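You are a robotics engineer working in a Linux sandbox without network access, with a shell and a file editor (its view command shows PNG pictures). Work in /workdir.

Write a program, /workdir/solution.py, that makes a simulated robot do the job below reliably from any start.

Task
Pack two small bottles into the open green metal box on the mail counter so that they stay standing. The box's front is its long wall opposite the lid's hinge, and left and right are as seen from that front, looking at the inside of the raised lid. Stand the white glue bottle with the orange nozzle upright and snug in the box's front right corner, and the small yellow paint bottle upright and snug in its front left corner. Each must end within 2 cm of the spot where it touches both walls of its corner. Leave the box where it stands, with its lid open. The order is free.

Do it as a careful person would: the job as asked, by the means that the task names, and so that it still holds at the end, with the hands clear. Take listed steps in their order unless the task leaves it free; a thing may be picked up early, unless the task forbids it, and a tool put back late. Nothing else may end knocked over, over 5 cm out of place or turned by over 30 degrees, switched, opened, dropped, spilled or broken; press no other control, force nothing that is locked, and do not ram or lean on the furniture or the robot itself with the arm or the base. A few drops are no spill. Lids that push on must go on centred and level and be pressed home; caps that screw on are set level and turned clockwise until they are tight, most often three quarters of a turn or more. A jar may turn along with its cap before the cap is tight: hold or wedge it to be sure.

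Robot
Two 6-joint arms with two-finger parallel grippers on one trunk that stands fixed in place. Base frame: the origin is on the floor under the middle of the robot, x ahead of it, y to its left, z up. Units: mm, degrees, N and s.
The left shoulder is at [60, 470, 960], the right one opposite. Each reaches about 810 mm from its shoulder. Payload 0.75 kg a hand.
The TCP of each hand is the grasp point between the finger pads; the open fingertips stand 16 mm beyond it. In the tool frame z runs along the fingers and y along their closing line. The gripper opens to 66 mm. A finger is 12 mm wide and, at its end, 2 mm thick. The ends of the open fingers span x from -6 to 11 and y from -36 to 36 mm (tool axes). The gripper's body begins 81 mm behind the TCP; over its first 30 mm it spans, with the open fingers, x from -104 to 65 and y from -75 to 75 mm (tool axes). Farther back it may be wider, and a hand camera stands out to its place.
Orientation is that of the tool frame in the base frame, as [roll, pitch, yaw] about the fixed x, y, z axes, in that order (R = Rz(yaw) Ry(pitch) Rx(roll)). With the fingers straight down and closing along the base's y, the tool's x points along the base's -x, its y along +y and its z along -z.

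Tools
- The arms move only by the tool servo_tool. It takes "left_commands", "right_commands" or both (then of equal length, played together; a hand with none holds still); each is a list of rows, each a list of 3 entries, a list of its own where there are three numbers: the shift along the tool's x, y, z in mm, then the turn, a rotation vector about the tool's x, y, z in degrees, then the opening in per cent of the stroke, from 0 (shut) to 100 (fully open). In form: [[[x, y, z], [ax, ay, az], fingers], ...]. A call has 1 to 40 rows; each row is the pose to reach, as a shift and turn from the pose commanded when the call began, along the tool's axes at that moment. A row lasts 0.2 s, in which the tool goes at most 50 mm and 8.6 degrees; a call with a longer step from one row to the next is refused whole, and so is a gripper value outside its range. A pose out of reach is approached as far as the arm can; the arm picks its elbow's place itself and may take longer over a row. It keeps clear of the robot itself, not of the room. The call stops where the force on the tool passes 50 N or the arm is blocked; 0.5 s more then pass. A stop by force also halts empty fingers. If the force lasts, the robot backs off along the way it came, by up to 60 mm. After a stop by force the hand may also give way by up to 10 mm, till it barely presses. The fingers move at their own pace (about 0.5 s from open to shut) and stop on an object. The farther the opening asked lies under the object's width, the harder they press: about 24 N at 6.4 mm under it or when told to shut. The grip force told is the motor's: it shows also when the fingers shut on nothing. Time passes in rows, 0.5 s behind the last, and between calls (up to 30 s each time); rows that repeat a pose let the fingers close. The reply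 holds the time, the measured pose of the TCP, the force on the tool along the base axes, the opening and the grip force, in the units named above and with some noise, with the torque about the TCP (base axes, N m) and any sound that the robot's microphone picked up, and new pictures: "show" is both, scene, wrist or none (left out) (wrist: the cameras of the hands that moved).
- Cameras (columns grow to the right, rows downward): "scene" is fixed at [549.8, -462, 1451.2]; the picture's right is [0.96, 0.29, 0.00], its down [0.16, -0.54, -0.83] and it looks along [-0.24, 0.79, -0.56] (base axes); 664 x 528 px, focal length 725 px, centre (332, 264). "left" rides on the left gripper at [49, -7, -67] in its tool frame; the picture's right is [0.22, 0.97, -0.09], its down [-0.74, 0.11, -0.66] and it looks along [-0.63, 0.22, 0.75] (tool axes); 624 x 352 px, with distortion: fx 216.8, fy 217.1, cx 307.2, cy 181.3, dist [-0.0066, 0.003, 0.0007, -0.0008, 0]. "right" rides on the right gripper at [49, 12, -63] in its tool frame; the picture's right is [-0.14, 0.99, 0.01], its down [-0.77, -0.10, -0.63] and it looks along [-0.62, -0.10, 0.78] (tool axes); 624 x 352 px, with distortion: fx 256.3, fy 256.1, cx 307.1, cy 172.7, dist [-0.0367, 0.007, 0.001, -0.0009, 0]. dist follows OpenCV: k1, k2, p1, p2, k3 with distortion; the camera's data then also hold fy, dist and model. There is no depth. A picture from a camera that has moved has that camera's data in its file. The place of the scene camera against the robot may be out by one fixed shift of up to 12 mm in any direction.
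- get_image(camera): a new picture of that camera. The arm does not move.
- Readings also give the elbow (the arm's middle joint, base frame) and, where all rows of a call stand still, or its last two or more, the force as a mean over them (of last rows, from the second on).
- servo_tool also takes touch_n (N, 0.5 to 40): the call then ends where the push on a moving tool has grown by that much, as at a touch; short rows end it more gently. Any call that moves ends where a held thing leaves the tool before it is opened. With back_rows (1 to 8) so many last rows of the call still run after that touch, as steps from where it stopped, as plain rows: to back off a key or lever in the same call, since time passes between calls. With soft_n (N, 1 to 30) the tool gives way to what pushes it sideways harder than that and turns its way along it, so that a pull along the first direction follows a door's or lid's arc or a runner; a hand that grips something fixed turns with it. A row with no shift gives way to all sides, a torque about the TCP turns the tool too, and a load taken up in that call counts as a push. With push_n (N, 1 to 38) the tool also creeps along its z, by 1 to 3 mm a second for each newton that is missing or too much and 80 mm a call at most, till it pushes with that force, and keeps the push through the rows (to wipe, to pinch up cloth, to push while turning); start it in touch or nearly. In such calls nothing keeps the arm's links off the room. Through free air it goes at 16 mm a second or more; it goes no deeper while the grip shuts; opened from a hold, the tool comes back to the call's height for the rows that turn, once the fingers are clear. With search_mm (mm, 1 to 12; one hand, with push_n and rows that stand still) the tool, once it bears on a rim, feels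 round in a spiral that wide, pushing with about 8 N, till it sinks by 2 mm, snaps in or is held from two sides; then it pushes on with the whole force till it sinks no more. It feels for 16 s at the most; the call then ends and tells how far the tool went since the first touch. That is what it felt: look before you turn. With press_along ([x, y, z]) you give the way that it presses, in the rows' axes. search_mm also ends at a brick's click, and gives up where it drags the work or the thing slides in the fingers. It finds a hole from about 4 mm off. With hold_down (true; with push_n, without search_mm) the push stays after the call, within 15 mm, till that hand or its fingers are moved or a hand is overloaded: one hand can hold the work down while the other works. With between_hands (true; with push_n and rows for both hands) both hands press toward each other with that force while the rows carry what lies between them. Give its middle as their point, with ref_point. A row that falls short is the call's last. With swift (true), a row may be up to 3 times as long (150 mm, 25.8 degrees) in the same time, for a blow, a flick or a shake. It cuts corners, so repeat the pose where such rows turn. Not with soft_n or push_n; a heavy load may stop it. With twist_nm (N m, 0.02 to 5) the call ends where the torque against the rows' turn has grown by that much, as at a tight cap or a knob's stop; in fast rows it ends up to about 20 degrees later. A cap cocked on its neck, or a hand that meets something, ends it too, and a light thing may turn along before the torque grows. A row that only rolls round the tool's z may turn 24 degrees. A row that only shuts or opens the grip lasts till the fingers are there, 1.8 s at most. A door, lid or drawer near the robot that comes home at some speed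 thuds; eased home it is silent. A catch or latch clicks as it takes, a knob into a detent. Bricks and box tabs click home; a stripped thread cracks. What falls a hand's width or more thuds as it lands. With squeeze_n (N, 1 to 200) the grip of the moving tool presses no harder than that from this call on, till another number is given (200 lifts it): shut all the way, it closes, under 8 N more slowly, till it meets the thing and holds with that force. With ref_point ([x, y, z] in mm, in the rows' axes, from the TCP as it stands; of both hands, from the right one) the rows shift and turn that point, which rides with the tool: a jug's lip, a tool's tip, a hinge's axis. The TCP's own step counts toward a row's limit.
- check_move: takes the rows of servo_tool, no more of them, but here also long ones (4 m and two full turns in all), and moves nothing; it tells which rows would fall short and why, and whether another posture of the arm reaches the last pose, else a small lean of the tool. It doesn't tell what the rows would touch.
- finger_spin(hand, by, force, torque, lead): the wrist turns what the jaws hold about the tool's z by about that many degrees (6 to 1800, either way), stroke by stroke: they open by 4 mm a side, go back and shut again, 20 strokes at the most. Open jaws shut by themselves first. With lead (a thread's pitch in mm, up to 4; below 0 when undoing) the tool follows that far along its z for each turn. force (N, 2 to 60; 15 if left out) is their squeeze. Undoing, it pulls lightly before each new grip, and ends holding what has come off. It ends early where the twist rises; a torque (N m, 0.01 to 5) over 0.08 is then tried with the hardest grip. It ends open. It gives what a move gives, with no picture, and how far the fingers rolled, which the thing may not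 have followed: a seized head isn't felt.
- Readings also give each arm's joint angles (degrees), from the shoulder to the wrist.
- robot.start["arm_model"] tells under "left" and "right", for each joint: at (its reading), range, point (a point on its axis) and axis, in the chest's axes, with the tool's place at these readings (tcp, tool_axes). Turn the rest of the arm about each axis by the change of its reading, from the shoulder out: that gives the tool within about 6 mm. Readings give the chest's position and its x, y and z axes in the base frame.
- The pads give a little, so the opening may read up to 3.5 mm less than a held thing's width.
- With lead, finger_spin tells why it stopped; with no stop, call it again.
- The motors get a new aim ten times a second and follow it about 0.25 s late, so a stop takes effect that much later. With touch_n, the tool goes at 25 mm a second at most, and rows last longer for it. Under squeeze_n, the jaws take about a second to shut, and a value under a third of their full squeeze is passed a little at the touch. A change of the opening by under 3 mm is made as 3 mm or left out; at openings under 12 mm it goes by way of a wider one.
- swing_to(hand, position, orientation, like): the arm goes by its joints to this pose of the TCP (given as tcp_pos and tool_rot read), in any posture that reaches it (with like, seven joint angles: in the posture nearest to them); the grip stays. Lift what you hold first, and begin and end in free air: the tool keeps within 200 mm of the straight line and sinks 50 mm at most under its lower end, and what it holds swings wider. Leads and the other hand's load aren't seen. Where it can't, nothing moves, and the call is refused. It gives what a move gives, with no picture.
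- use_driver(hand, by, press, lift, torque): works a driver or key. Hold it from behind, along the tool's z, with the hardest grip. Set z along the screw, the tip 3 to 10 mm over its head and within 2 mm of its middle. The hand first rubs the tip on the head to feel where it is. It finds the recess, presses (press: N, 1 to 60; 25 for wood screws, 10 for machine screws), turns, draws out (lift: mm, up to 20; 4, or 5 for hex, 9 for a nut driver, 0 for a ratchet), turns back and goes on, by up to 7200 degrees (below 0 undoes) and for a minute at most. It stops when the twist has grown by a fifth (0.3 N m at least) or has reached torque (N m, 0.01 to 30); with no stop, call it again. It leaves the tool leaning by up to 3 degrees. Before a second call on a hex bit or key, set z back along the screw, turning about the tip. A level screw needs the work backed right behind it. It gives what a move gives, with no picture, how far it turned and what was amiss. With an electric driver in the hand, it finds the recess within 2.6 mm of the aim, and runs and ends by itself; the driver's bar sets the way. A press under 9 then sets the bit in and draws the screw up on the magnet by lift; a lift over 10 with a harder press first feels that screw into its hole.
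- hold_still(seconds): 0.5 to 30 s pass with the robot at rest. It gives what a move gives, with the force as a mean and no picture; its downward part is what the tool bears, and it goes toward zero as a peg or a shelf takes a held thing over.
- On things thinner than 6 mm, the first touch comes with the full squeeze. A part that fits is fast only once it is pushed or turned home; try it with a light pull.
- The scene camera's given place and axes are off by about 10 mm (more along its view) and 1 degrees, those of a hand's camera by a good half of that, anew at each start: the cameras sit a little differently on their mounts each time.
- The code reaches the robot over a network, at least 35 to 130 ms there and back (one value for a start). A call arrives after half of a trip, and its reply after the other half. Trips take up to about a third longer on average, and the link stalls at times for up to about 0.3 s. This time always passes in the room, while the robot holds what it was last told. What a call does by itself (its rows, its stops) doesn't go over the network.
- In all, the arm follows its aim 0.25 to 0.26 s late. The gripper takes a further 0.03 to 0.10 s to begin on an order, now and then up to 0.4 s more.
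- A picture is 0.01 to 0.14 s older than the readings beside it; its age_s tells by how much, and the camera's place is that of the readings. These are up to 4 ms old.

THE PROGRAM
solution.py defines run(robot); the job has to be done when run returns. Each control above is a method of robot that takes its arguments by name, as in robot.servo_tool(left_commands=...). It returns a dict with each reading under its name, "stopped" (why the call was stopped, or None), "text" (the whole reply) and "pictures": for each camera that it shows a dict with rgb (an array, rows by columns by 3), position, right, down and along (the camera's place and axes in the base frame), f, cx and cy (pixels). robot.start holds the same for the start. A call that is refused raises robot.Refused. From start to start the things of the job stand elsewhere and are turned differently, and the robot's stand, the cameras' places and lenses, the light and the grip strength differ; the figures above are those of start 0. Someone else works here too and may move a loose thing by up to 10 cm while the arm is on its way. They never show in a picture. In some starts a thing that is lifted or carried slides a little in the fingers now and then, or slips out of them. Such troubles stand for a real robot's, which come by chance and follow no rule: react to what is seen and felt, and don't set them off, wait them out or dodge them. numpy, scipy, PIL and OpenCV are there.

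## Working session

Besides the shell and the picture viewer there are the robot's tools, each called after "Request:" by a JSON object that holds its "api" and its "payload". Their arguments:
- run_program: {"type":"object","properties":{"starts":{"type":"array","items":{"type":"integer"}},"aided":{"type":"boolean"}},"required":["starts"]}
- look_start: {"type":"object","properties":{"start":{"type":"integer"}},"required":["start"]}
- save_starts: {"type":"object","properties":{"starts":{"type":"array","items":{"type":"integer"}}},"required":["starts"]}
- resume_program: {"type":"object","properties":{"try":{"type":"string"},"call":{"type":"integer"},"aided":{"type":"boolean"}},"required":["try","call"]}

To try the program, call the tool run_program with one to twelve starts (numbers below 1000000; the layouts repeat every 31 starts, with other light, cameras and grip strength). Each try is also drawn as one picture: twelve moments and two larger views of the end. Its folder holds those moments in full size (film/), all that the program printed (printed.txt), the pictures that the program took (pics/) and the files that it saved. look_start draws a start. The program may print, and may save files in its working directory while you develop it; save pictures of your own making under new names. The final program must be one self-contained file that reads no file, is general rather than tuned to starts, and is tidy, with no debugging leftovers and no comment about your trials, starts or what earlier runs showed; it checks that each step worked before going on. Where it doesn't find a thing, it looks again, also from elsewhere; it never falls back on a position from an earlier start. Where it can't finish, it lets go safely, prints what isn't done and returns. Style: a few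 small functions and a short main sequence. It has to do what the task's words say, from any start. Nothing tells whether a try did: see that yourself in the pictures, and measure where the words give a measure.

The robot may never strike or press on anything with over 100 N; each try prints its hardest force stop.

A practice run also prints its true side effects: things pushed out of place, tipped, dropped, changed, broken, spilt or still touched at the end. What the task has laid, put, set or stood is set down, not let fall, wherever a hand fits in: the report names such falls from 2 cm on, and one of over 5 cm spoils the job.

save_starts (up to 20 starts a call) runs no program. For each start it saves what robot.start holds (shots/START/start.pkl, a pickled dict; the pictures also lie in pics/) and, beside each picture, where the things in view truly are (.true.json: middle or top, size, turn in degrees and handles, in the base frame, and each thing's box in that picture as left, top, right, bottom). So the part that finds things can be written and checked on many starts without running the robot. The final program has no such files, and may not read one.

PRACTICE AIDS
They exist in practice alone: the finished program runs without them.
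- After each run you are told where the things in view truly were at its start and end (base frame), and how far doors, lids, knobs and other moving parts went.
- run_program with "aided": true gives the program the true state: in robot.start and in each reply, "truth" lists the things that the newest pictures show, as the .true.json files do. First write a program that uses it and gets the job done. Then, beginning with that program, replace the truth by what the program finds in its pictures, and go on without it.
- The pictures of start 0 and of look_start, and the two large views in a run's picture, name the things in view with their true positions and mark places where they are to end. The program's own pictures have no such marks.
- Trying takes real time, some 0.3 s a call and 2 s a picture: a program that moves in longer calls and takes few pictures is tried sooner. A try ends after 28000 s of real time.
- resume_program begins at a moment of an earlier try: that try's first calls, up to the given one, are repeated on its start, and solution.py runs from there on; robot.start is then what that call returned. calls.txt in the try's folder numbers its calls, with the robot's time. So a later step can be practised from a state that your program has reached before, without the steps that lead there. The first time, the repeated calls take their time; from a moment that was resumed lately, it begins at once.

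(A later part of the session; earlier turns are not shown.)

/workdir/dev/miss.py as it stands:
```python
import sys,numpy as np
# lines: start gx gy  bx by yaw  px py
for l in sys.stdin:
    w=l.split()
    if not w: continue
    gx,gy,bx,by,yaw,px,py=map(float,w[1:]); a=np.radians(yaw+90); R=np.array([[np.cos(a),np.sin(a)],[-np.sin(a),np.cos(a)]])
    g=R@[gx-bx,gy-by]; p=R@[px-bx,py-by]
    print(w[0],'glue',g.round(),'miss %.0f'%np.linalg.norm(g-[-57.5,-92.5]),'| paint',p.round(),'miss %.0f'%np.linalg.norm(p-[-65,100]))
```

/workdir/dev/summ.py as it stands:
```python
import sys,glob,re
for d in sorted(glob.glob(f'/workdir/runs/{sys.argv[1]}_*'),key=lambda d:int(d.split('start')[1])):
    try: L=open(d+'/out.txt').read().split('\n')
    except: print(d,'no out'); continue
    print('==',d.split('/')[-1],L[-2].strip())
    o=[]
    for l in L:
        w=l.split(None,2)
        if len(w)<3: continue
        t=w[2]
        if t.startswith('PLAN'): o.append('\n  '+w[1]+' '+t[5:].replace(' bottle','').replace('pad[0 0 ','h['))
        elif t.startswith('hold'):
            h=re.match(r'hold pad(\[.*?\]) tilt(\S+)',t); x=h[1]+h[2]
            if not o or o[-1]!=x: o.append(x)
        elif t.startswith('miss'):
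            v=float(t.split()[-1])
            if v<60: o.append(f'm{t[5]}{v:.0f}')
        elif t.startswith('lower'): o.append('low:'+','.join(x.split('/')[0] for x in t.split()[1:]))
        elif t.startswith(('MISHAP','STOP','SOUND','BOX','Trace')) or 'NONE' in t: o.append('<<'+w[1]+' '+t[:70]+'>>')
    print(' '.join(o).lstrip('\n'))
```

Request:
{"api": "run_program", "payload": {"starts": [141,142,143,144,145,146,147,148,149,150,151,152]}}

```text
start 141: the program ran to its end; ended at 138 s after 96 calls; force stops 0; side effects: none; picture: runs/021_start141/film.png
truly, at the start (base frame, mm): glue bottle middle [609.0, 32.0, 934.0], turned -107.0 degrees; cash box inside top [576.0, 285.0, 867.0], turned -85.0 degrees; acrylic paint bottle middle [564.0, -25.0, 913.0], turned -94.0 degrees; cash box middle [576.0, 285.0, 899.0], turned -85.0 degrees; cash box lid middle [689.0, 295.0, 1018.0], turned to 105.0 degrees (shut 0.0, open 105.0); tape roll middle [580.0, 558.0, 876.0], turned -134.0 degrees
truly, at the end (base frame, mm): glue bottle middle [534.0, 189.0, 937.0], turned -102.0 degrees; cash box inside top [576.0, 285.0, 867.0], turned -85.0 degrees; acrylic paint bottle middle [513.0, 373.0, 916.0], turned -57.0 degrees; outgoing parcel middle [547.0, 735.0, 954.0], turned 9.0 degrees; tape roll middle [580.0, 558.0, 876.0], turned -134.0 degrees
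truly, parts that move: cash box lid turns from 0 (shut) to 105 (open) degrees: 105 at the start, 105 to 105 on the way, 105 at the end; label maker switch slides from 0 (shut) to 16 (open) mm: 0 at the start, 0 to 0 on the way, 0 at the end; label maker Z key slides from 0 (shut) to 3 (open) mm: -0 at the start, -0 to -0 on the way, -0 at the end; label maker A key slides from 0 (shut) to 3 (open) mm: -0 at the start, -0 to -0 on the way, -0 at the end; label maker Q key slides from 0 (shut) to 3 (open) mm: -0 at the start, -0 to -0 on the way, -0 at the end; label maker S key slides from 0 (shut) to 3 (open) mm: -0 at the start, -0 to -0 on the way, -0 at the end; label maker X key slides from 0 (shut) to 3 (open) mm: -0 at the start, -0 to -0 on the way, -0 at the end; label maker W key slides from 0 (shut) to 3 (open) mm: -0 at the start, -0 to -0 on the way, -0 at the end

start 142: the program ran to its end; ended at 144 s after 97 calls; force stops 0; side effects: none; picture: runs/021_start142/film.png
truly, at the start (base frame, mm): glue bottle middle [588.0, 24.0, 927.0], turned 49.0 degrees; cash box inside top [549.0, 230.0, 860.0], turned -87.0 degrees; acrylic paint bottle middle [544.0, -58.0, 906.0], turned -144.0 degrees; cash box middle [549.0, 230.0, 892.0], turned -87.0 degrees; cash box lid middle [662.0, 236.0, 1011.0], turned to 105.0 degrees (shut 0.0, open 105.0); label maker switch middle [568.0, -305.0, 889.0], slid to 0.0 (shut 0.0, open 16.0); label maker Z key middle [586.0, -303.0, 885.0], slid to -0.0 (shut 0.0, open 3.0); label maker X key middle [585.0, -320.0, 885.0], slid to -0.0 (shut 0.0, open 3.0); sticker pack middle [663.0, -100.0, 859.0], turned -103.0 degrees; label maker A key middle [607.0, -298.0, 885.0], slid to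 -0.0 (shut 0.0, open 3.0); label maker S key middle [605.0, -316.0, 885.0], slid to -0.0 (shut 0.0, open 3.0); label maker Q key middle [627.0, -294.0, 885.0], slid to -0.0 (shut 0.0, open 3.0); label maker D key middle [604.0, -333.0, 885.0], slid to -0.0 (shut 0.0, open 3.0)
truly, at the end (base frame, mm): glue bottle middle [504.0, 137.0, 930.0], turned 51.0 degrees; cash box inside top [549.0, 230.0, 860.0], turned -87.0 degrees; acrylic paint bottle middle [487.0, 324.0, 909.0], turned 127.0 degrees; outgoing parcel middle [537.0, 680.0, 927.0], turned -83.0 degrees; tape roll middle [563.0, 503.0, 869.0], turned -87.0 degrees; label maker print key middle [572.0, -448.0, 885.0], slid to -0.0 (shut 0.0, open 3.0); label maker clear key middle [573.0, -429.0, 885.0], slid to -0.0 (shut 0.0, open 3.0); label maker M key middle [578.0, -407.0, 885.0], slid to -0.0 (shut 0.0, open 3.0); label maker L key middle [596.0, -438.0, 885.0], slid to -0.0 (shut 0.0, open 3.0); label maker N key middle [579.0, -390.0, 885.0], slid to -0.0 (shut 0.0, open 3.0); label maker K key middle [597.0, -420.0, 885.0], slid to -0.0 (shut 0.0, open 3.0); label maker B key middle [581.0, -372.0, 885.0], slid to -0.0 (shut 0.0, open 3.0); label maker J key middle [598.0, -403.0, 885.0], slid to -0.0 (shut 0.0, open 3.0); label maker P key middle [615.0, -451.0, 885.0], slid to -0.0 (shut 0.0, open 3.0); label maker O key middle [616.0, -433.0, 885.0], slid to -0.0 (shut 0.0, open 3.0); label maker V key middle [582.0, -355.0, 885.0], slid to -0.0 (shut 0.0, open 3.0)
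truly, parts that move: cash box lid turns from 0 (shut) to 105 (open) degrees: 105 at the start, 105 to 105 on the way, 105 at the end; label maker switch slides from 0 (shut) to 16 (open) mm: 0 at the start, 0 to 0 on the way, 0 at the end; label maker Z key slides from 0 (shut) to 3 (open) mm: -0 at the start, -0 to -0 on the way, -0 at the end; label maker X key slides from 0 (shut) to 3 (open) mm: -0 at the start, -0 to -0 on the way, -0 at the end; label maker A key slides from 0 (shut) to 3 (open) mm: -0 at the start, -0 to -0 on the way, -0 at the end; label maker S key slides from 0 (shut) to 3 (open) mm: -0 at the start, -0 to -0 on the way, -0 at the end; label maker Q key slides from 0 (shut) to 3 (open) mm: -0 at the start, -0 to -0 on the way, -0 at the end; label maker D key slides from 0 (shut) to 3 (open) mm: -0 at the start, -0 to -0 on the way, -0 at the end

start 143: the program ran to its end; ended at 204 s after 140 calls; force stops 0; side effects: none; picture: runs/021_start143/film.png
truly, at the start (base frame, mm): glue bottle middle [565.0, -7.0, 935.0], turned 158.0 degrees; cash box inside top [533.0, 187.0, 868.0], turned -88.0 degrees; acrylic paint bottle middle [548.0, -105.0, 914.0], turned -64.0 degrees; invoice middle [619.0, -681.0, 866.0], its own corners [[516.0, -824.0, 866.0], [732.0, -817.0, 866.0], [723.0, -538.0, 866.0], [507.0, -545.0, 866.0]], 100% lying open; cash box middle [533.0, 187.0, 900.0], turned -88.0 degrees; cash box lid middle [647.0, 190.0, 1019.0], turned to 105.0 degrees (shut 0.0, open 105.0); label maker middle [602.0, -428.0, 887.0], turned -102.0 degrees; label maker switch middle [555.0, -354.0, 898.0], slid to 0.0 (shut 0.0, open 16.0); tape roll middle [570.0, 427.0, 877.0], turned -111.0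 degrees; label maker A key middle [595.0, -352.0, 893.0], slid to -0.0 (shut 0.0, open 3.0)
truly, at the end (base frame, mm): glue bottle middle [491.0, 92.0, 938.0], turned 160.0 degrees; cash box inside top [534.0, 185.0, 868.0], turned -88.0 degrees; acrylic paint bottle middle [473.0, 276.0, 917.0], turned -35.0 degrees; outgoing parcel middle [527.0, 637.0, 910.0], turned -84.0 degrees; label maker print key middle [541.0, -496.0, 893.0], slid to -0.0 (shut 0.0, open 3.0); label maker clear key middle [545.0, -477.0, 893.0], slid to -0.0 (shut 0.0, open 3.0); label maker M key middle [553.0, -456.0, 893.0], slid to -0.0 (shut 0.0, open 3.0); label maker L key middle [566.0, -489.0, 893.0], slid to -0.0 (shut 0.0, open 3.0); label maker N key middle [556.0, -439.0, 893.0], slid to -0.0 (shut 0.0, open 3.0); label maker K key middle [570.0, -472.0, 893.0], slid to -0.0 (shut 0.0, open 3.0); label maker B key middle [560.0, -422.0, 893.0], slid to -0.0 (shut 0.0, open 3.0); label maker J key middle [573.0, -455.0, 893.0], slid to -0.0 (shut 0.0, open 3.0); label maker V key middle [563.0, -405.0, 893.0], slid to -0.0 (shut 0.0, open 3.0); label maker H key middle [577.0, -437.0, 893.0], slid to -0.0 (shut 0.0, open 3.0); label maker I key middle [591.0, -470.0, 893.0], slid to -0.0 (shut 0.0, open 3.0); tape roll middle [570.0, 427.0, 877.0], turned -111.0 degrees
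truly, parts that move: cash box lid turns from 0 (shut) to 105 (open) degrees: 105 at the start, 105 to 105 on the way, 105 at the end; label maker switch slides from 0 (shut) to 16 (open) mm: 0 at the start, 0 to 0 on the way, 0 at the end; label maker A key slides from 0 (shut) to 3 (open) mm: -0 at the start, -0 to -0 on the way, -0 at the end; label maker Q key slides from 0 (shut) to 3 (open) mm: -0 at the start, -0 to -0 on the way, -0 at the end; laminator switch slides from 0 (shut) to 16 (open) mm: 0 at the start, 0 to 0 on the way, 0 at the end; sealer arm turns from 0 (shut) to 16 (open) degrees: -0 at the start, -0 to -0 on the way, -0 at the end; label maker clear key slides from 0 (shut) to 3 (open) mm: -0 at the start, -0 to -0 on the way, -0 at the end; label maker M key slides from 0 (shut) to 3 (open) mm: -0 at the start, -0 to -0 on the way, -0 at the end

start 144: the program ran to its end; ended at 207 s after 144 calls; force stops 0; side effects: none; picture: runs/021_start144/film.png
truly, at the start (base frame, mm): glue bottle middle [563.0, -54.0, 931.0], turned 160.0 degrees; cash box inside top [556.0, 179.0, 864.0], turned -91.0 degrees; acrylic paint bottle middle [513.0, -135.0, 910.0], turned 7.0 degrees; cash box middle [556.0, 179.0, 896.0], turned -91.0 degrees; cash box lid middle [670.0, 177.0, 1015.0], turned to 105.0 degrees (shut 0.0, open 105.0); tape roll middle [577.0, 437.0, 873.0], turned -32.0 degrees
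truly, at the end (base frame, mm): glue bottle middle [504.0, 95.0, 934.0], turned 169.0 degrees; cash box inside top [556.0, 179.0, 864.0], turned -91.0 degrees; acrylic paint bottle middle [498.0, 275.0, 913.0], turned 28.0 degrees; outgoing parcel middle [573.0, 629.0, 906.0], turned -87.0 degrees; tape roll middle [577.0, 437.0, 873.0], turned -32.0 degrees; label maker switch middle [556.0, -354.0, 893.0], slid to 0.0 (shut 0.0, open 16.0); label maker Z key middle [574.0, -353.0, 889.0], slid to -0.0 (shut 0.0, open 3.0)
truly, parts that move: cash box lid turns from 0 (shut) to 105 (open) degrees: 105 at the start, 105 to 105 on the way, 105 at the end; label maker clear key slides from 0 (shut) to 3 (open) mm: -0 at the start, -0 to -0 on the way, -0 at the end; label maker L key slides from 0 (shut) to 3 (open) mm: -0 at the start, -0 to -0 on the way, -0 at the end; label maker P key slides from 0 (shut) to 3 (open) mm: -0 at the start, -0 to -0 on the way, -0 at the end; label maker Z key slides from 0 (shut) to 3 (open) mm: -0 at the start, -0 to -0 on the way, -0 at the end; label maker S key slides from 0 (shut) to 3 (open) mm: -0 at the start, -0 to -0 on the way, -0 at the end; label maker A key slides from 0 (shut) to 3 (open) mm: -0 at the start, -0 to -0 on the way, -0 at the end; laminator switch slides from 0 (shut) to 16 (open) mm: 0 at the start, 0 to 0 on the way, 0 at the end

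start 145: the program ran to its end; ended at 303 s after 228 calls; force stops 0; side effects: none; picture: runs/021_start145/film.png
truly, at the start (base frame, mm): glue bottle middle [612.0, -83.0, 921.0], turned -39.0 degrees; cash box inside top [621.0, 128.0, 854.0], turned -97.0 degrees; acrylic paint bottle middle [548.0, -177.0, 900.0], turned -179.0 degrees; cash box middle [621.0, 128.0, 886.0], turned -97.0 degrees; label maker switch middle [581.0, -437.0, 883.0], slid to 0.0 (shut 0.0, open 16.0); label maker Z key middle [598.0, -432.0, 878.0], slid to -0.0 (shut 0.0, open 3.0); cash box lid middle [733.0, 115.0, 1005.0], turned to 105.0 degrees (shut 0.0, open 105.0); sticker pack middle [692.0, -223.0, 853.0], turned -98.0 degrees; label maker A key middle [618.0, -424.0, 878.0], slid to -0.0 (shut 0.0, open 3.0); note card pack middle [661.0, -340.0, 853.0], turned -95.0 degrees; label maker X key middle [600.0, -449.0, 878.0], slid to -0.0 (shut 0.0, open 3.0); label maker Q key middle [637.0, -417.0, 878.0], slid to -0.0 (shut 0.0, open 3.0); label maker S key middle [619.0, -442.0, 878.0], slid to -0.0 (shut 0.0, open 3.0); label maker C key middle [601.0, -467.0, 878.0], slid to -0.0 (shut 0.0, open 3.0)
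truly, at the end (base frame, mm): glue bottle middle [558.0, 49.0, 924.0], turned -22.0 degrees; cash box inside top [621.0, 128.0, 854.0], turned -97.0 degrees; acrylic paint bottle middle [576.0, 230.0, 903.0], turned -160.0 degrees; label maker switch middle [581.0, -437.0, 883.0], slid to 0.0 (shut 0.0, open 16.0); label maker clear key middle [605.0, -559.0, 878.0], slid to -0.0 (shut 0.0, open 3.0); label maker print key middle [607.0, -578.0, 878.0], slid to -0.0 (shut 0.0, open 3.0); label maker X key middle [600.0, -449.0, 878.0], slid to -0.0 (shut 0.0, open 3.0); label maker Z key middle [598.0, -432.0, 878.0], slid to -0.0 (shut 0.0, open 3.0)
truly, parts that move: label maker switch slides from 0 (shut) to 16 (open) mm: 0 at the start, 0 to 0 on the way, 0 at the end; label maker Z key slides from 0 (shut) to 3 (open) mm: -0 at the start, -0 to -0 on the way, -0 at the end; cash box lid turns from 0 (shut) to 105 (open) degrees: 105 at the start, 105 to 105 on the way, 105 at the end; label maker A key slides from 0 (shut) to 3 (open) mm: -0 at the start, -0 to -0 on the way, -0 at the end; label maker X key slides from 0 (shut) to 3 (open) mm: -0 at the start, -0 to -0 on the way, -0 at the end; label maker Q key slides from 0 (shut) to 3 (open) mm: -0 at the start, -0 to -0 on the way, -0 at the end; label maker S key slides from 0 (shut) to 3 (open) mm: -0 at the start, -0 to -0 on the way, -0 at the end; label maker C key slides from 0 (shut) to 3 (open) mm: -0 at the start, -0 to -0 on the way, -0 at the end

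start 146: the program ran to its end; ended at 196 s after 135 calls; force stops 0; side effects: none; picture: runs/021_start146/film.png
truly, at the start (base frame, mm): glue bottle middle [613.0, 8.0, 930.0], turned 175.0 degrees; cash box inside top [581.0, 243.0, 863.0], turned -90.0 degrees; acrylic paint bottle middle [567.0, -59.0, 909.0], turned -106.0 degrees; invoice middle [634.0, -628.0, 861.0], its own corners [[525.0, -766.0, 861.0], [741.0, -768.0, 861.0], [743.0, -489.0, 860.0], [527.0, -487.0, 861.0]], 100% lying open; label maker print key middle [567.0, -432.0, 887.0], slid to -0.0 (shut 0.0, open 3.0); cash box middle [581.0, 243.0, 895.0], turned -90.0 degrees; label maker clear key middle [569.0, -413.0, 887.0], slid to -0.0 (shut 0.0, open 3.0); label maker L key middle [591.0, -422.0, 887.0], slid to -0.0 (shut 0.0, open 3.0); label maker P key middle [609.0, -436.0, 887.0], slid to -0.0 (shut 0.0, open 3.0); label maker M key middle [574.0, -391.0, 887.0], slid to -0.0 (shut 0.0, open 3.0); label maker K key middle [593.0, -405.0, 887.0], slid to -0.0 (shut 0.0, open 3.0); label maker O key middle [611.0, -418.0, 887.0], slid to -0.0 (shut 0.0, open 3.0); label maker N key middle [576.0, -374.0, 887.0], slid to -0.0 (shut 0.0, open 3.0); label maker J key middle [595.0, -387.0, 887.0], slid to -0.0 (shut 0.0, open 3.0); label maker I key middle [613.0, -401.0, 887.0], slid to -0.0 (shut 0.0, open 3.0); cash box lid middle [695.0, 242.0, 1014.0], turned to 105.0 degrees (shut 0.0, open 105.0)
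truly, at the end (base frame, mm): glue bottle middle [532.0, 154.0, 933.0], turned -178.0 degrees; cash box inside top [581.0, 243.0, 863.0], turned -90.0 degrees; acrylic paint bottle middle [524.0, 339.0, 912.0], turned -65.0 degrees; label maker print key middle [567.0, -432.0, 887.0], slid to -0.0 (shut 0.0, open 3.0); label maker clear key middle [569.0, -413.0, 887.0], slid to -0.0 (shut 0.0, open 3.0); label maker M key middle [574.0, -391.0, 887.0], slid to -0.0 (shut 0.0, open 3.0); label maker L key middle [591.0, -422.0, 887.0], slid to -0.0 (shut 0.0, open 3.0); label maker N key middle [576.0, -374.0, 887.0], slid to -0.0 (shut 0.0, open 3.0); label maker K key middle [593.0, -405.0, 887.0], slid to -0.0 (shut 0.0, open 3.0); label maker P key middle [609.0, -436.0, 887.0], slid to -0.0 (shut 0.0, open 3.0); label maker J key middle [595.0, -387.0, 887.0], slid to -0.0 (shut 0.0, open 3.0); label maker B key middle [578.0, -356.0, 887.0], slid to -0.0 (shut 0.0, open 3.0)
truly, parts that move: label maker print key slides from 0 (shut) to 3 (open) mm: -0 at the start, -0 to -0 on the way, -0 at the end; label maker clear key slides from 0 (shut) to 3 (open) mm: -0 at the start, -0 to -0 on the way, -0 at the end; label maker L key slides from 0 (shut) to 3 (open) mm: -0 at the start, -0 to -0 on the way, -0 at the end; label maker P key slides from 0 (shut) to 3 (open) mm: -0 at the start, -0 to -0 on the way, -0 at the end; label maker M key slides from 0 (shut) to 3 (open) mm: -0 at the start, -0 to -0 on the way, -0 at the end; label maker K key slides from 0 (shut) to 3 (open) mm: -0 at the start, -0 to -0 on the way, -0 at the end; label maker O key slides from 0 (shut) to 3 (open) mm: -0 at the start, -0 to -0 on the way, -0 at the end; label maker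 N key slides from 0 (shut) to 3 (open) mm: -0 at the start, -0 to -0 on the way, -0 at the end

start 147: the program ran to its end; ended at 261 s after 193 calls; force stops 0; side effects: none; picture: runs/021_start147/film.png
truly, at the start (base frame, mm): glue bottle middle [633.0, 4.0, 925.0], turned -158.0 degrees; cash box inside top [584.0, 225.0, 857.0], turned -87.0 degrees; acrylic paint bottle middle [576.0, -101.0, 904.0], turned -117.0 degrees; cash box middle [584.0, 225.0, 890.0], turned -87.0 degrees; label maker switch middle [621.0, -309.0, 887.0], slid to 0.0 (shut 0.0, open 16.0); cash box lid middle [697.0, 232.0, 1008.0], turned to 105.0 degrees (shut 0.0, open 105.0); label maker Z key middle [640.0, -305.0, 882.0], slid to -0.0 (shut 0.0, open 3.0); label maker X key middle [639.0, -323.0, 882.0], slid to -0.0 (shut 0.0, open 3.0); label maker A key middle [660.0, -301.0, 882.0], slid to -0.0 (shut 0.0, open 3.0); label maker C key middle [638.0, -340.0, 882.0], slid to -0.0 (shut 0.0, open 3.0); label maker S key middle [659.0, -318.0, 882.0], slid to -0.0 (shut 0.0, open 3.0); label maker V key middle [637.0, -358.0, 882.0], slid to -0.0 (shut 0.0, open 3.0); sticker pack middle [711.0, -99.0, 856.0], turned -82.0 degrees; label maker Q key middle [680.0, -296.0, 882.0], slid to -0.0 (shut 0.0, open 3.0); label maker D key middle [658.0, -336.0, 882.0], slid to -0.0 (shut 0.0, open 3.0); label maker W key middle [679.0, -313.0, 882.0], slid to -0.0 (shut 0.0, open 3.0)
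truly, at the end (base frame, mm): glue bottle middle [539.0, 133.0, 928.0], turned -149.0 degrees; cash box inside top [584.0, 225.0, 857.0], turned -87.0 degrees; acrylic paint bottle middle [521.0, 316.0, 907.0], turned -85.0 degrees; outgoing parcel middle [565.0, 675.0, 925.0], turned -83.0 degrees; tape roll middle [546.0, 498.0, 867.0], turned -61.0 degrees
truly, parts that move: label maker switch slides from 0 (shut) to 16 (open) mm: 0 at the start, 0 to 0 on the way, 0 at the end; cash box lid turns from 0 (shut) to 105 (open) degrees: 105 at the start, 105 to 105 on the way, 105 at the end; label maker Z key slides from 0 (shut) to 3 (open) mm: -0 at the start, -0 to -0 on the way, -0 at the end; label maker X key slides from 0 (shut) to 3 (open) mm: -0 at the start, -0 to -0 on the way, -0 at the end; label maker A key slides from 0 (shut) to 3 (open) mm: -0 at the start, -0 to -0 on the way, -0 at the end; label maker C key slides from 0 (shut) to 3 (open) mm: -0 at the start, -0 to -0 on the way, -0 at the end; label maker S key slides from 0 (shut) to 3 (open) mm: -0 at the start, -0 to -0 on the way, -0 at the end; label maker V key slides from 0 (shut) to 3 (open) mm: -0 at the start, -0 to -0 on the way, -0 at the end

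start 148: the program ran to its end; ended at 201 s after 136 calls; force stops 0; side effects: none; picture: runs/021_start148/film.png
truly, at the start (base frame, mm): glue bottle middle [555.0, 6.0, 923.0], turned 49.0 degrees; cash box inside top [548.0, 207.0, 855.0], turned -88.0 degrees; acrylic paint bottle middle [543.0, -106.0, 902.0], turned 165.0 degrees; cash box middle [548.0, 207.0, 888.0], turned -88.0 degrees; cash box lid middle [661.0, 211.0, 1006.0], turned to 105.0 degrees (shut 0.0, open 105.0); tape roll middle [570.0, 459.0, 865.0], turned -85.0 degrees; label maker A key middle [564.0, -329.0, 880.0], slid to -0.0 (shut 0.0, open 3.0); label maker Q key middle [583.0, -321.0, 880.0], slid to -0.0 (shut 0.0, open 3.0); label maker W key middle [585.0, -338.0, 880.0], slid to -0.0 (shut 0.0, open 3.0); sticker pack middle [666.0, -136.0, 854.0], turned -89.0 degrees
truly, at the end (base frame, mm): glue bottle middle [502.0, 113.0, 926.0], turned 49.0 degrees; cash box inside top [548.0, 207.0, 855.0], turned -88.0 degrees; acrylic paint bottle middle [490.0, 300.0, 905.0], turned -158.0 degrees; outgoing parcel middle [539.0, 657.0, 898.0], turned -84.0 degrees; label maker print key middle [559.0, -483.0, 880.0], slid to -0.0 (shut 0.0, open 3.0); label maker clear key middle [557.0, -464.0, 880.0], slid to -0.0 (shut 0.0, open 3.0); label maker M key middle [557.0, -442.0, 880.0], slid to -0.0 (shut 0.0, open 3.0); label maker N key middle [555.0, -425.0, 880.0], slid to -0.0 (shut 0.0, open 3.0); label maker B key middle [553.0, -407.0, 880.0], slid to -0.0 (shut 0.0, open 3.0); tape roll middle [570.0, 459.0, 865.0], turned -85.0 degrees; label maker V key middle [551.0, -390.0, 880.0], slid to -0.0 (shut 0.0, open 3.0); label maker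 switch middle [527.0, -344.0, 885.0], slid to 0.0 (shut 0.0, open 16.0); label maker C key middle [549.0, -373.0, 880.0], slid to -0.0 (shut 0.0, open 3.0); label maker H key middle [574.0, -416.0, 880.0], slid to -0.0 (shut 0.0, open 3.0); label maker X key middle [547.0, -355.0, 880.0], slid to -0.0 (shut 0.0, open 3.0); label maker G key middle [572.0, -399.0, 880.0], slid to -0.0 (shut 0.0, open 3.0)
truly, parts that move: cash box lid turns from 0 (shut) to 105 (open) degrees: 105 at the start, 105 to 105 on the way, 105 at the end; label maker A key slides from 0 (shut) to 3 (open) mm: -0 at the start, -0 to -0 on the way, -0 at the end; label maker Q key slides from 0 (shut) to 3 (open) mm: -0 at the start, -0 to -0 on the way, -0 at the end; label maker W key slides from 0 (shut) to 3 (open) mm: -0 at the start, -0 to -0 on the way, -0 at the end; label maker print key slides from 0 (shut) to 3 (open) mm: -0 at the start, -0 to -0 on the way, -0 at the end; label maker clear key slides from 0 (shut) to 3 (open) mm: -0 at the start, -0 to -0 on the way, -0 at the end; label maker switch slides from 0 (shut) to 16 (open) mm: 0 at the start, 0 to 0 on the way, 0 at the end; label maker Z key slides from 0 (shut) to 3 (open) mm: -0 at the start, -0 to -0 on the way, -0 at the end

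start 149: the program ran to its end; ended at 337 s after 232 calls; force stops 0; side effects: none; picture: runs/021_start149/film.png
truly, at the start (base frame, mm): glue bottle middle [681.0, -115.0, 929.0], turned -112.0 degrees; cash box inside top [625.0, 105.0, 861.0], turned -83.0 degrees; acrylic paint bottle middle [666.0, -222.0, 908.0], turned 51.0 degrees; cash box middle [625.0, 105.0, 894.0], turned -83.0 degrees
truly, at the end (base frame, mm): glue bottle middle [588.0, 11.0, 932.0], turned -95.0 degrees; cash box inside top [625.0, 105.0, 861.0], turned -83.0 degrees; acrylic paint bottle middle [554.0, 191.0, 911.0], turned 75.0 degrees
truly, parts that move: cash box lid turns from 0 (shut) to 105 (open) degrees: 105 at the start, 105 to 105 on the way, 105 at the end; label maker switch slides from 0 (shut) to 16 (open) mm: 0 at the start, 0 to 0 on the way, 0 at the end; label maker Z key slides from 0 (shut) to 3 (open) mm: -0 at the start, -0 to -0 on the way, -0 at the end; label maker A key slides from 0 (shut) to 3 (open) mm: -0 at the start, -0 to -0 on the way, -0 at the end; label maker X key slides from 0 (shut) to 3 (open) mm: -0 at the start, -0 to -0 on the way, -0 at the end; label maker S key slides from 0 (shut) to 3 (open) mm: -0 at the start, -0 to -0 on the way, -0 at the end; label maker C key slides from 0 (shut) to 3 (open) mm: -0 at the start, -0 to -0 on the way, -0 at the end; label maker Q key slides from 0 (shut) to 3 (open) mm: -0 at the start, -0 to -0 on the way, -0 at the end
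Setback with the paint bottle: the paint bottle has left the fingers
Setback with the paint bottle: the paint bottle has left the fingers
Setback with the paint bottle: the paint bottle has left the fingers

start 150: the program ran to its end; ended at 570 s after 386 calls; force stops 0; side effects: none; picture: runs/021_start150/film.png
truly, at the start (base frame, mm): 
truly, at the end (base frame, mm): glue bottle middle [532.0, 85.0, 924.0], turned -48.0 degrees; cash box inside top [579.0, 175.0, 854.0], turned -91.0 degrees; acrylic paint bottle middle [522.0, 272.0, 903.0], turned 113.0 degrees; outgoing parcel middle [596.0, 625.0, 896.0], turned -87.0 degrees; label maker switch middle [570.0, -383.0, 883.0], slid to 0.0 (shut 0.0, open 16.0)
truly, parts that move: label maker Q key slides from 0 (shut) to 3 (open) mm: -0 at the start, -0 to -0 on the way, -0 at the end; label maker M key slides from 0 (shut) to 3 (open) mm: -0 at the start, -0 to -0 on the way, -0 at the end; label maker N key slides from 0 (shut) to 3 (open) mm: -0 at the start, -0 to -0 on the way, -0 at the end; label maker L key slides from 0 (shut) to 3 (open) mm: -0 at the start, -0 to -0 on the way, -0 at the end; label maker K key slides from 0 (shut) to 3 (open) mm: -0 at the start, -0 to -0 on the way, -0 at the end; label maker J key slides from 0 (shut) to 3 (open) mm: -0 at the start, -0 to -0 on the way, -0 at the end; label maker P key slides from 0 (shut) to 3 (open) mm: -0 at the start, -0 to -0 on the way, -0 at the end; label maker O key slides from 0 (shut) to 3 (open) mm: -0 at the start, -0 to -0 on the way, -0 at the end
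Setback with the paint bottle: stopped in row 4 (left hand): the held thing left the tool; the commanded pose is now the measured one
Setback with the glue bottle: the glue bottle has left the fingers
Setback with the glue bottle: stopped in row 10 (left hand): the held thing left the tool; the commanded pose is now the measured one
Setback with the glue bottle: stopped in row 13 (right hand): the held thing left the tool; the commanded pose is now the measured one

start 151: the program ran to its end; ended at 203 s after 149 calls; force stops 0; side effects: none; picture: runs/021_start151/film.png
truly, at the start (base frame, mm): glue bottle middle [584.0, 13.0, 926.0], turned 99.0 degrees; cash box inside top [596.0, 214.0, 859.0], turned -93.0 degrees; acrylic paint bottle middle [570.0, -77.0, 905.0], turned -13.0 degrees; cash box middle [596.0, 214.0, 891.0], turned -93.0 degrees; cash box lid middle [709.0, 208.0, 1010.0], turned to 105.0 degrees (shut 0.0, open 105.0); tape roll middle [604.0, 427.0, 868.0], turned -103.0 degrees; label maker A key middle [566.0, -337.0, 884.0], slid to -0.0 (shut 0.0, open 3.0); label maker Q key middle [586.0, -331.0, 884.0], slid to -0.0 (shut 0.0, open 3.0); sticker pack middle [684.0, -125.0, 858.0], turned -92.0 degrees
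truly, at the end (base frame, mm): glue bottle middle [536.0, 129.0, 929.0], turned 100.0 degrees; cash box inside top [596.0, 214.0, 859.0], turned -93.0 degrees; acrylic paint bottle middle [544.0, 313.0, 908.0], turned 26.0 degrees; label maker print key middle [544.0, -489.0, 884.0], slid to -0.0 (shut 0.0, open 3.0); label maker clear key middle [544.0, -470.0, 884.0], slid to -0.0 (shut 0.0, open 3.0); label maker M key middle [547.0, -448.0, 884.0], slid to -0.0 (shut 0.0, open 3.0); label maker N key middle [547.0, -431.0, 884.0], slid to -0.0 (shut 0.0, open 3.0); label maker L key middle [567.0, -477.0, 884.0], slid to -0.0 (shut 0.0, open 3.0); label maker B key middle [546.0, -413.0, 884.0], slid to -0.0 (shut 0.0, open 3.0); label maker K key middle [567.0, -460.0, 884.0], slid to -0.0 (shut 0.0, open 3.0); label maker V key middle [546.0, -396.0, 884.0], slid to -0.0 (shut 0.0, open 3.0); label maker J key middle [567.0, -442.0, 884.0], slid to -0.0 (shut 0.0, open 3.0); label maker switch middle [528.0, -347.0, 889.0], slid to 0.0 (shut 0.0, open 16.0); label maker H key middle [566.0, -425.0, 884.0], slid to -0.0 (shut 0.0, open 3.0); label maker C key middle [546.0, -378.0, 884.0], slid to -0.0 (shut 0.0, open 3.0); label maker P key middle [587.0, -489.0, 884.0], slid to -0.0 (shut 0.0, open 3.0)
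truly, parts that move: cash box lid turns from 0 (shut) to 105 (open) degrees: 105 at the start, 105 to 105 on the way, 105 at the end; label maker A key slides from 0 (shut) to 3 (open) mm: -0 at the start, -0 to -0 on the way, -0 at the end; label maker Q key slides from 0 (shut) to 3 (open) mm: -0 at the start, -0 to -0 on the way, -0 at the end; label maker print key slides from 0 (shut) to 3 (open) mm: -0 at the start, -0 to -0 on the way, -0 at the end; label maker clear key slides from 0 (shut) to 3 (open) mm: -0 at the start, -0 to -0 on the way, -0 at the end; label maker Z key slides from 0 (shut) to 3 (open) mm: -0 at the start, -0 to -0 on the way, -0 at the end; label maker D key slides from 0 (shut) to 3 (open) mm: -0 at the start, -0 to -0 on the way, -0 at the end; label maker S key slides from 0 (shut) to 3 (open) mm: -0 at the start, -0 to -0 on the way, -0 at the end

start 152: the program ran to its end; ended at 261 s after 176 calls; force stops 0; side effects: none; picture: runs/021_start152/film.png
truly, at the start (base frame, mm): glue bottle middle [632.0, -118.0, 924.0], turned 174.0 degrees; cash box inside top [622.0, 93.0, 857.0], turned -96.0 degrees; acrylic paint bottle middle [605.0, -212.0, 903.0], turned 159.0 degrees; cash box middle [622.0, 93.0, 889.0], turned -96.0 degrees; cash box lid middle [735.0, 81.0, 1008.0], turned to 105.0 degrees (shut 0.0, open 105.0)
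truly, at the end (base frame, mm): glue bottle middle [563.0, 12.0, 927.0], turned 178.0 degrees; cash box inside top [622.0, 93.0, 857.0], turned -96.0 degrees; acrylic paint bottle middle [578.0, 194.0, 906.0], turned -169.0 degrees; label maker print key middle [533.0, -574.0, 881.0], slid to -0.0 (shut 0.0, open 3.0); label maker clear key middle [541.0, -557.0, 881.0], slid to -0.0 (shut 0.0, open 3.0); label maker M key middle [553.0, -538.0, 881.0], slid to -0.0 (shut 0.0, open 3.0); label maker L key middle [559.0, -573.0, 881.0], slid to -0.0 (shut 0.0, open 3.0); label maker K key middle [566.0, -556.0, 881.0], slid to -0.0 (shut 0.0, open 3.0); label maker J key middle [573.0, -540.0, 881.0], slid to -0.0 (shut 0.0, open 3.0); label maker V key middle [574.0, -490.0, 881.0], slid to -0.0 (shut 0.0, open 3.0); label maker P key middle [573.0, -591.0, 881.0], slid to -0.0 (shut 0.0, open 3.0); label maker O key middle [580.0, -575.0, 881.0], slid to -0.0 (shut 0.0, open 3.0); label maker C key middle [581.0, -474.0, 881.0], slid to -0.0 (shut 0.0, open 3.0); label maker switch middle [577.0, -438.0, 886.0], slid to 0.0 (shut 0.0, open 16.0); label maker I key middle [587.0, -559.0, 881.0], slid to -0.0 (shut 0.0, open 3.0); label maker U key middle [594.0, -543.0, 881.0], slid to -0.0 (shut 0.0, open 3.0)
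truly, parts that move: cash box lid turns from 0 (shut) to 105 (open) degrees: 105 at the start, 105 to 105 on the way, 105 at the end; label maker print key slides from 0 (shut) to 3 (open) mm: -0 at the start, -0 to -0 on the way, -0 at the end; label maker clear key slides from 0 (shut) to 3 (open) mm: -0 at the start, -0 to -0 on the way, -0 at the end; label maker V key slides from 0 (shut) to 3 (open) mm: -0 at the start, -0 to -0 on the way, -0 at the end; label maker I key slides from 0 (shut) to 3 (open) mm: -0 at the start, -0 to -0 on the way, -0 at the end; label maker C key slides from 0 (shut) to 3 (open) mm: -0 at the start, -0 to -0 on the way, -0 at the end; label maker switch slides from 0 (shut) to 16 (open) mm: 0 at the start, 0 to 0 on the way, 0 at the end; label maker U key slides from 0 (shut) to 3 (open) mm: -0 at the start, -0 to -0 on the way, -0 at the end
Setback with the glue bottle: the glue bottle has left the fingers
```

```bash
cd /workdir && python3 dev/miss.py <<'EOF'
141 534 189 576 285 -85 513 373
142 504 137 549 230 -87 487 324
143 491 92 534 185 -88 473 276
144 504 95 556 179 -91 498 275
145 558 49 621 128 -97 576 230
146 532 154 581 243 -90 524 339
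147 539 133 584 225 -87 521 316
148 502 113 548 207 -88 490 300
149 588 11 625 105 -83 554 191
150 532 85 579 175 -91 522 272
151 536 129 596 214 -93 544 313
152 563 12 622 93 -96 578 194
EOF
python3 dev/summ.py 021
```

```text
141 glue [-50. -92.] miss 7 | paint [-55.  93.] miss 12
142 glue [-50. -91.] miss 8 | paint [-57.  97.] miss 9
143 glue [-46. -91.] miss 11 | paint [-58.  93.] miss 10
144 glue [-51. -85.] miss 10 | paint [-60.  95.] miss 7
145 glue [-53. -86.] miss 8 | paint [-57.  96.] miss 9
146 glue [-49. -89.] miss 9 | paint [-57.  96.] miss 9
147 glue [-50. -90.] miss 8 | paint [-58.  94.] miss 9
148 glue [-49. -92.] miss 8 | paint [-55.  95.] miss 11
149 glue [-48. -89.] miss 10 | paint [-60.  94.] miss 8
150 glue [-45. -91.] miss 12 | paint [-59.  96.] miss 7
151 glue [-55. -88.] miss 5 | paint [-57.  96.] miss 9
152 glue [-50. -87.] miss 9 | paint [-54.  96.] miss 11
== 021_start141 138.1 c96 end cpu 35
  c10 paint left h[90] tilt45 to [-61 96 2] [0 -0 90]45 [1 -1 90]45 low:,3.9,0.3 mp11 
  c53 glue left h[108] tilt50 to [-52 -88 2] [1 -1 109]50 low:,1.0,0.3,-0.1 mg6 mp11 mg6
== 021_start142 143.8 c97 end cpu 37
  c10 paint left h[90] tilt55 to [-61 96 2] [-0 0 89]55 [0 0 89]54 [0 -0 89]53 low:,4.2,2.1,0.2 mp8 
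  c53 glue left h[108] tilt45 to [-52 -88 2] <<c59 see paint NONE 0.01 2>> [1 -1 110]45 low:,0.7,5.1,0.4 mg7 mp7 mg6
== 021_start143 204.2 c140 end cpu 52
  c10 paint right h[90] tilt40 to [-51 -175 0] [1 0 90]40 [1 1 90]40 [1 0 90]40 low:,0.2,0.1,0.2 
  c57 paint left h[90] tilt35 to [-61 96 2] [1 -1 90]35 [1 -1 90]34 low:,5.1,1.1 mp7 
  c99 glue left h[108] tilt50 to [-52 -88 2] <<c104 see paint NONE 0.17 2>> [-0 0 107]49 [-0 0 107]50 low:,1.1,0.1,0.4 mg9 mp8 mg9
== 021_start144 206.9 c144 end cpu 53
  c10 paint right h[90] tilt40 to [-51 -175 0] [-0 -0 90]41 [1 1 89]40 [1 1 90]40 low:,7.1,-0.1 
  c51 paint left h[90] tilt40 to [-61 96 2] [0 -0 91]40 [0 -0 90]40 [0 -0 90]39 low:,5.1,0.4 mp6 
  c93 glue right h[108] tilt55 to [-52 -88 2] [0 -0 107]55 [0 -0 109]55 [-0 -0 113]55 low:,3.0,0.0 mg12 <<c134 see paint NONE 0.63 2>> mp6 mg14
== 021_start145 302.7 c228 end cpu 68
  c10 paint right h[90] tilt40 to [-51 -175 0] [1 1 90]40 low:,0.3,0.1,0.1 
  c53 paint left h[90] tilt45 to [-61 96 2] [2 -2 91]44 low:,3.9,0.7 <<c94 see paint NONE 0.50 2>> mp15 
  c98 paint left h[90] tilt35 to [-61 96 2] [-0 0 88]34 [0 0 88]35 [-0 0 88]34 low:,2.3,2.1,0.0 <<c137 see paint NONE 0.42 2>> mp16 
  c141 paint left h[90] tilt35 to [-61 96 2] [0 0 91]34 [0 0 91]35 [0 -0 91]34 low:,3.5,0.4 <<c175 see paint NONE 0.49 2>> mp12 
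  c181 glue right h[108] tilt55 to [-52 -88 2] <<c190 see paint NONE 0.51 2>> [0 0 109]55 low:,2.5,0.2 mg4 mp10 mg5
== 021_start146 195.8 c135 end cpu 46
  c10 paint right h[90] tilt45 to [-51 -235 0] [-1 -0 89]46 [0 0 88]45 [0 1 88]45 [0 0 88]45 low:,0.3,0.2,-0.1 
  c52 paint left h[90] tilt40 to [-61 96 2] [0 -0 94]40 [1 -0 93]39 low:,4.4,0.2 mp8 
  c94 glue left h[108] tilt50 to [-52 -88 2] [1 -1 109]50 [2 -1 109]50 low:,3.4,-0.0 mg8 mp8 mg8
== 021_start147 260.9 c193 end cpu 59
  c10 paint right h[90] tilt50 to [-51 -205 0] [-1 -0 88]50 [-0 0 88]49 low:,2.6,0.1 <<c52 see paint NONE 0.60 2>> 
  c58 paint left h[90] tilt40 to [-61 96 2] [0 0 90]40 [0 -0 90]40 low:,3.8,0.2 mp10 
  c100 glue right h[108] tilt60 to [-42 -175 0] [-2 -1 107]60 [-2 -1 106]60 [-1 -1 106]60 low:,1.0,0.0,0.0 
  c141 glue left h[108] tilt40 to [-52 -88 2] <<c150 see paint NONE 0.08 2>> [0 -0 121]39 [0 -0 120]39 [1 -1 120]39 low:,3.1,0.8 <<c183 see paint NONE 0.21 2>> mg6 <<c185 see paint NONE 0.21 2>> mp10 mg9
== 021_start148 200.9 c136 end cpu 49
  c10 paint right h[90] tilt40 to [-51 -265 0] [0 -0 89]39 [-0 -0 89]39 [0 -0 89]39 low:,4.5,-0.2 
  c49 paint left h[90] tilt40 to [-61 96 2] [0 -0 89]37 [0 -0 88]37 [2 -1 89]37 low:,2.8,0.4 mp12 
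  c92 glue left h[108] tilt45 to [-52 -88 2] <<c98 see paint NONE 0.17 2>> [-0 -0 107]45 low:,2.7,-0.1 mg6 mp12 mg6
== 021_start149 336.6 c232 end cpu 79
<<c10 see paint NONE 0.47 2>> 
  c19 paint right h[90] tilt50 to [-51 -86 2] [1 0 92]49 <<c41 STOP stopped in row 6 (right hand): the held thing left the tool; the >> <<c41 MISHAP in carry stopped in row 6 (right hand): the held thing left the>> <<c41 MISHAP in check_hold the paint bottle has left the fingers>> <<c46 see paint NONE 0.47 2>> 
  c50 paint right h[90] tilt50 to [-51 -86 2] [1 0 87]49 [1 0 87]50 [1 0 86]50 [1 0 87]50 low:,0.0,0.3,-0.2 
  c87 paint left h[90] tilt45 to [-61 96 2] [0 -0 90]44 <<c111 STOP stopped in row 5 (left hand): the held thing left the tool; the c>> <<c111 MISHAP in carry stopped in row 5 (left hand): the held thing left the >> <<c111 MISHAP in check_hold the paint bottle has left the fingers>> 
  c120 paint left h[90] tilt45 to [-61 96 2] [1 -0 88]45 <<c138 STOP stopped in row 6 (left hand): the held thing left the tool; the c>> <<c138 MISHAP in carry stopped in row 6 (left hand): the held thing left the >> <<c138 MISHAP in check_hold the paint bottle has left the fingers>> 
  c147 paint left h[90] tilt45 to [-61 96 2] [0 0 91]44 [0 0 92]44 [-0 0 92]44 low:,3.1,0.2 mp7 
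  c184 glue right h[108] tilt55 to [-52 -88 2] [0 0 108]56 [0 0 112]57 low:,1.0,0.1,0.2 mg9 mp8 mg10
== 021_start150 570.3 c386 end cpu 128
  c10 paint right h[90] tilt40 to [-51 -175 0] [1 0 88]41 [2 1 87]41 low:,2.0,-0.0 
  c53 paint left h[90] tilt40 to [-61 96 2] <<c76 STOP stopped in row 4 (left hand): the held thing left the tool; the c>> <<c76 MISHAP in pick_up stopped in row 4 (left hand): the held thing left th>> 
  c85 paint left h[90] tilt40 to [-61 96 2] [1 -1 87]40 [1 -1 92]40 low:,4.3,0.1 mp5 
  c128 glue right h[108] tilt60 to [-52 -88 2] [-1 -1 107]60 low:,3.0,-0.1 mg19 
  c168 glue left h[108] tilt40 to [-52 -88 2] [1 -1 127]40 <<c188 STOP stopped in row 9 (left hand): the held thing left the tool; the c>> <<c188 MISHAP in carry stopped in row 9 (left hand): the held thing left the >> <<c188 MISHAP in check_hold the glue bottle has left the fingers>> 
  c197 glue left h[108] tilt125 to [-20 -135 26] <<c209 see glue  NONE 0.23 1>> <<c215 STOP stopped in row 10 (left hand): the held thing left the tool; the >> <<c215 MISHAP in pick_up stopped in row 10 (left hand): the held thing left t>> 
  c224 glue left h[108] tilt125 to [-20 -135 26] <<c236 see glue  NONE 0.25 1>> <<c243 see glue  NONE 0.21 1>> [-2 1 109]125 <<c248 see glue  NONE 0.06 1>> [-2 1 109]125 <<c252 see glue  NONE 0.01 1>> [-2 1 109]125 <<c254 see glue  NONE 0.05 1>> [-2 1 109]125 low:,2.8,0.2 
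  c269 glue right h[108] tilt60 to [-52 -88 2] <<c288 STOP stopped in row 13 (right hand): the held thing left the tool; the>> <<c288 MISHAP in pick_up stopped in row 13 (right hand): the held thing left >> 
  c297 glue right h[108] tilt55 to [-52 -88 2] [1 1 109]55 [2 1 109]55 [2 1 115]57 low:,0.0,-0.1,0.3 mg20 
  c338 glue left h[108] tilt40 to [-52 -88 2] [-0 0 107]40 [-1 0 107]40 low:,3.3,0.3 <<c376 see paint NONE 0.61 2>> mg10 <<c378 see paint NONE 0.59 2>> mp6 mg10
== 021_start151 203.0 c149 end cpu 47
  c10 paint right h[90] tilt40 to [-51 -265 0] [2 1 95]40 [2 2 94]40 [2 2 95]40 low:,4.2,0.2 
  c55 paint left h[90] tilt45 to [-61 96 2] [1 -0 91]44 [1 -1 94]46 [1 -1 98]46 low:,4.5,1.6 mp8 
  c101 glue left h[108] tilt45 to [-52 -88 2] <<c106 see paint NONE 0.10 2>> [1 -1 116]45 [2 -2 116]45 [2 -2 115]45 low:,1.4,-0.1,-0.2 mg4 mp9 mg4
== 021_start152 260.7 c176 end cpu 59
  c10 paint right h[90] tilt50 to [-51 -86 2] [1 0 87]50 [2 0 91]52 low:,5.1,0.0 
  c57 paint left h[90] tilt45 to [-61 96 2] [0 -1 96]45 low:,3.2,0.9 mp10 
  c100 glue right h[108] tilt50 to [-52 -88 2] [1 0 109]50 <<c122 STOP stopped in row 6 (right hand): the held thing left the tool; the >> <<c122 MISHAP in carry stopped in row 6 (right hand): the held thing left the>> <<c122 MISHAP in check_hold the glue bottle has left the fingers>> 
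  c131 glue right h[108] tilt50 to [-52 -88 2] [1 1 109]51 [1 1 112]51 low:,-0.5,3.6,2.4,-0.4 mg8 mp11 mg8
```

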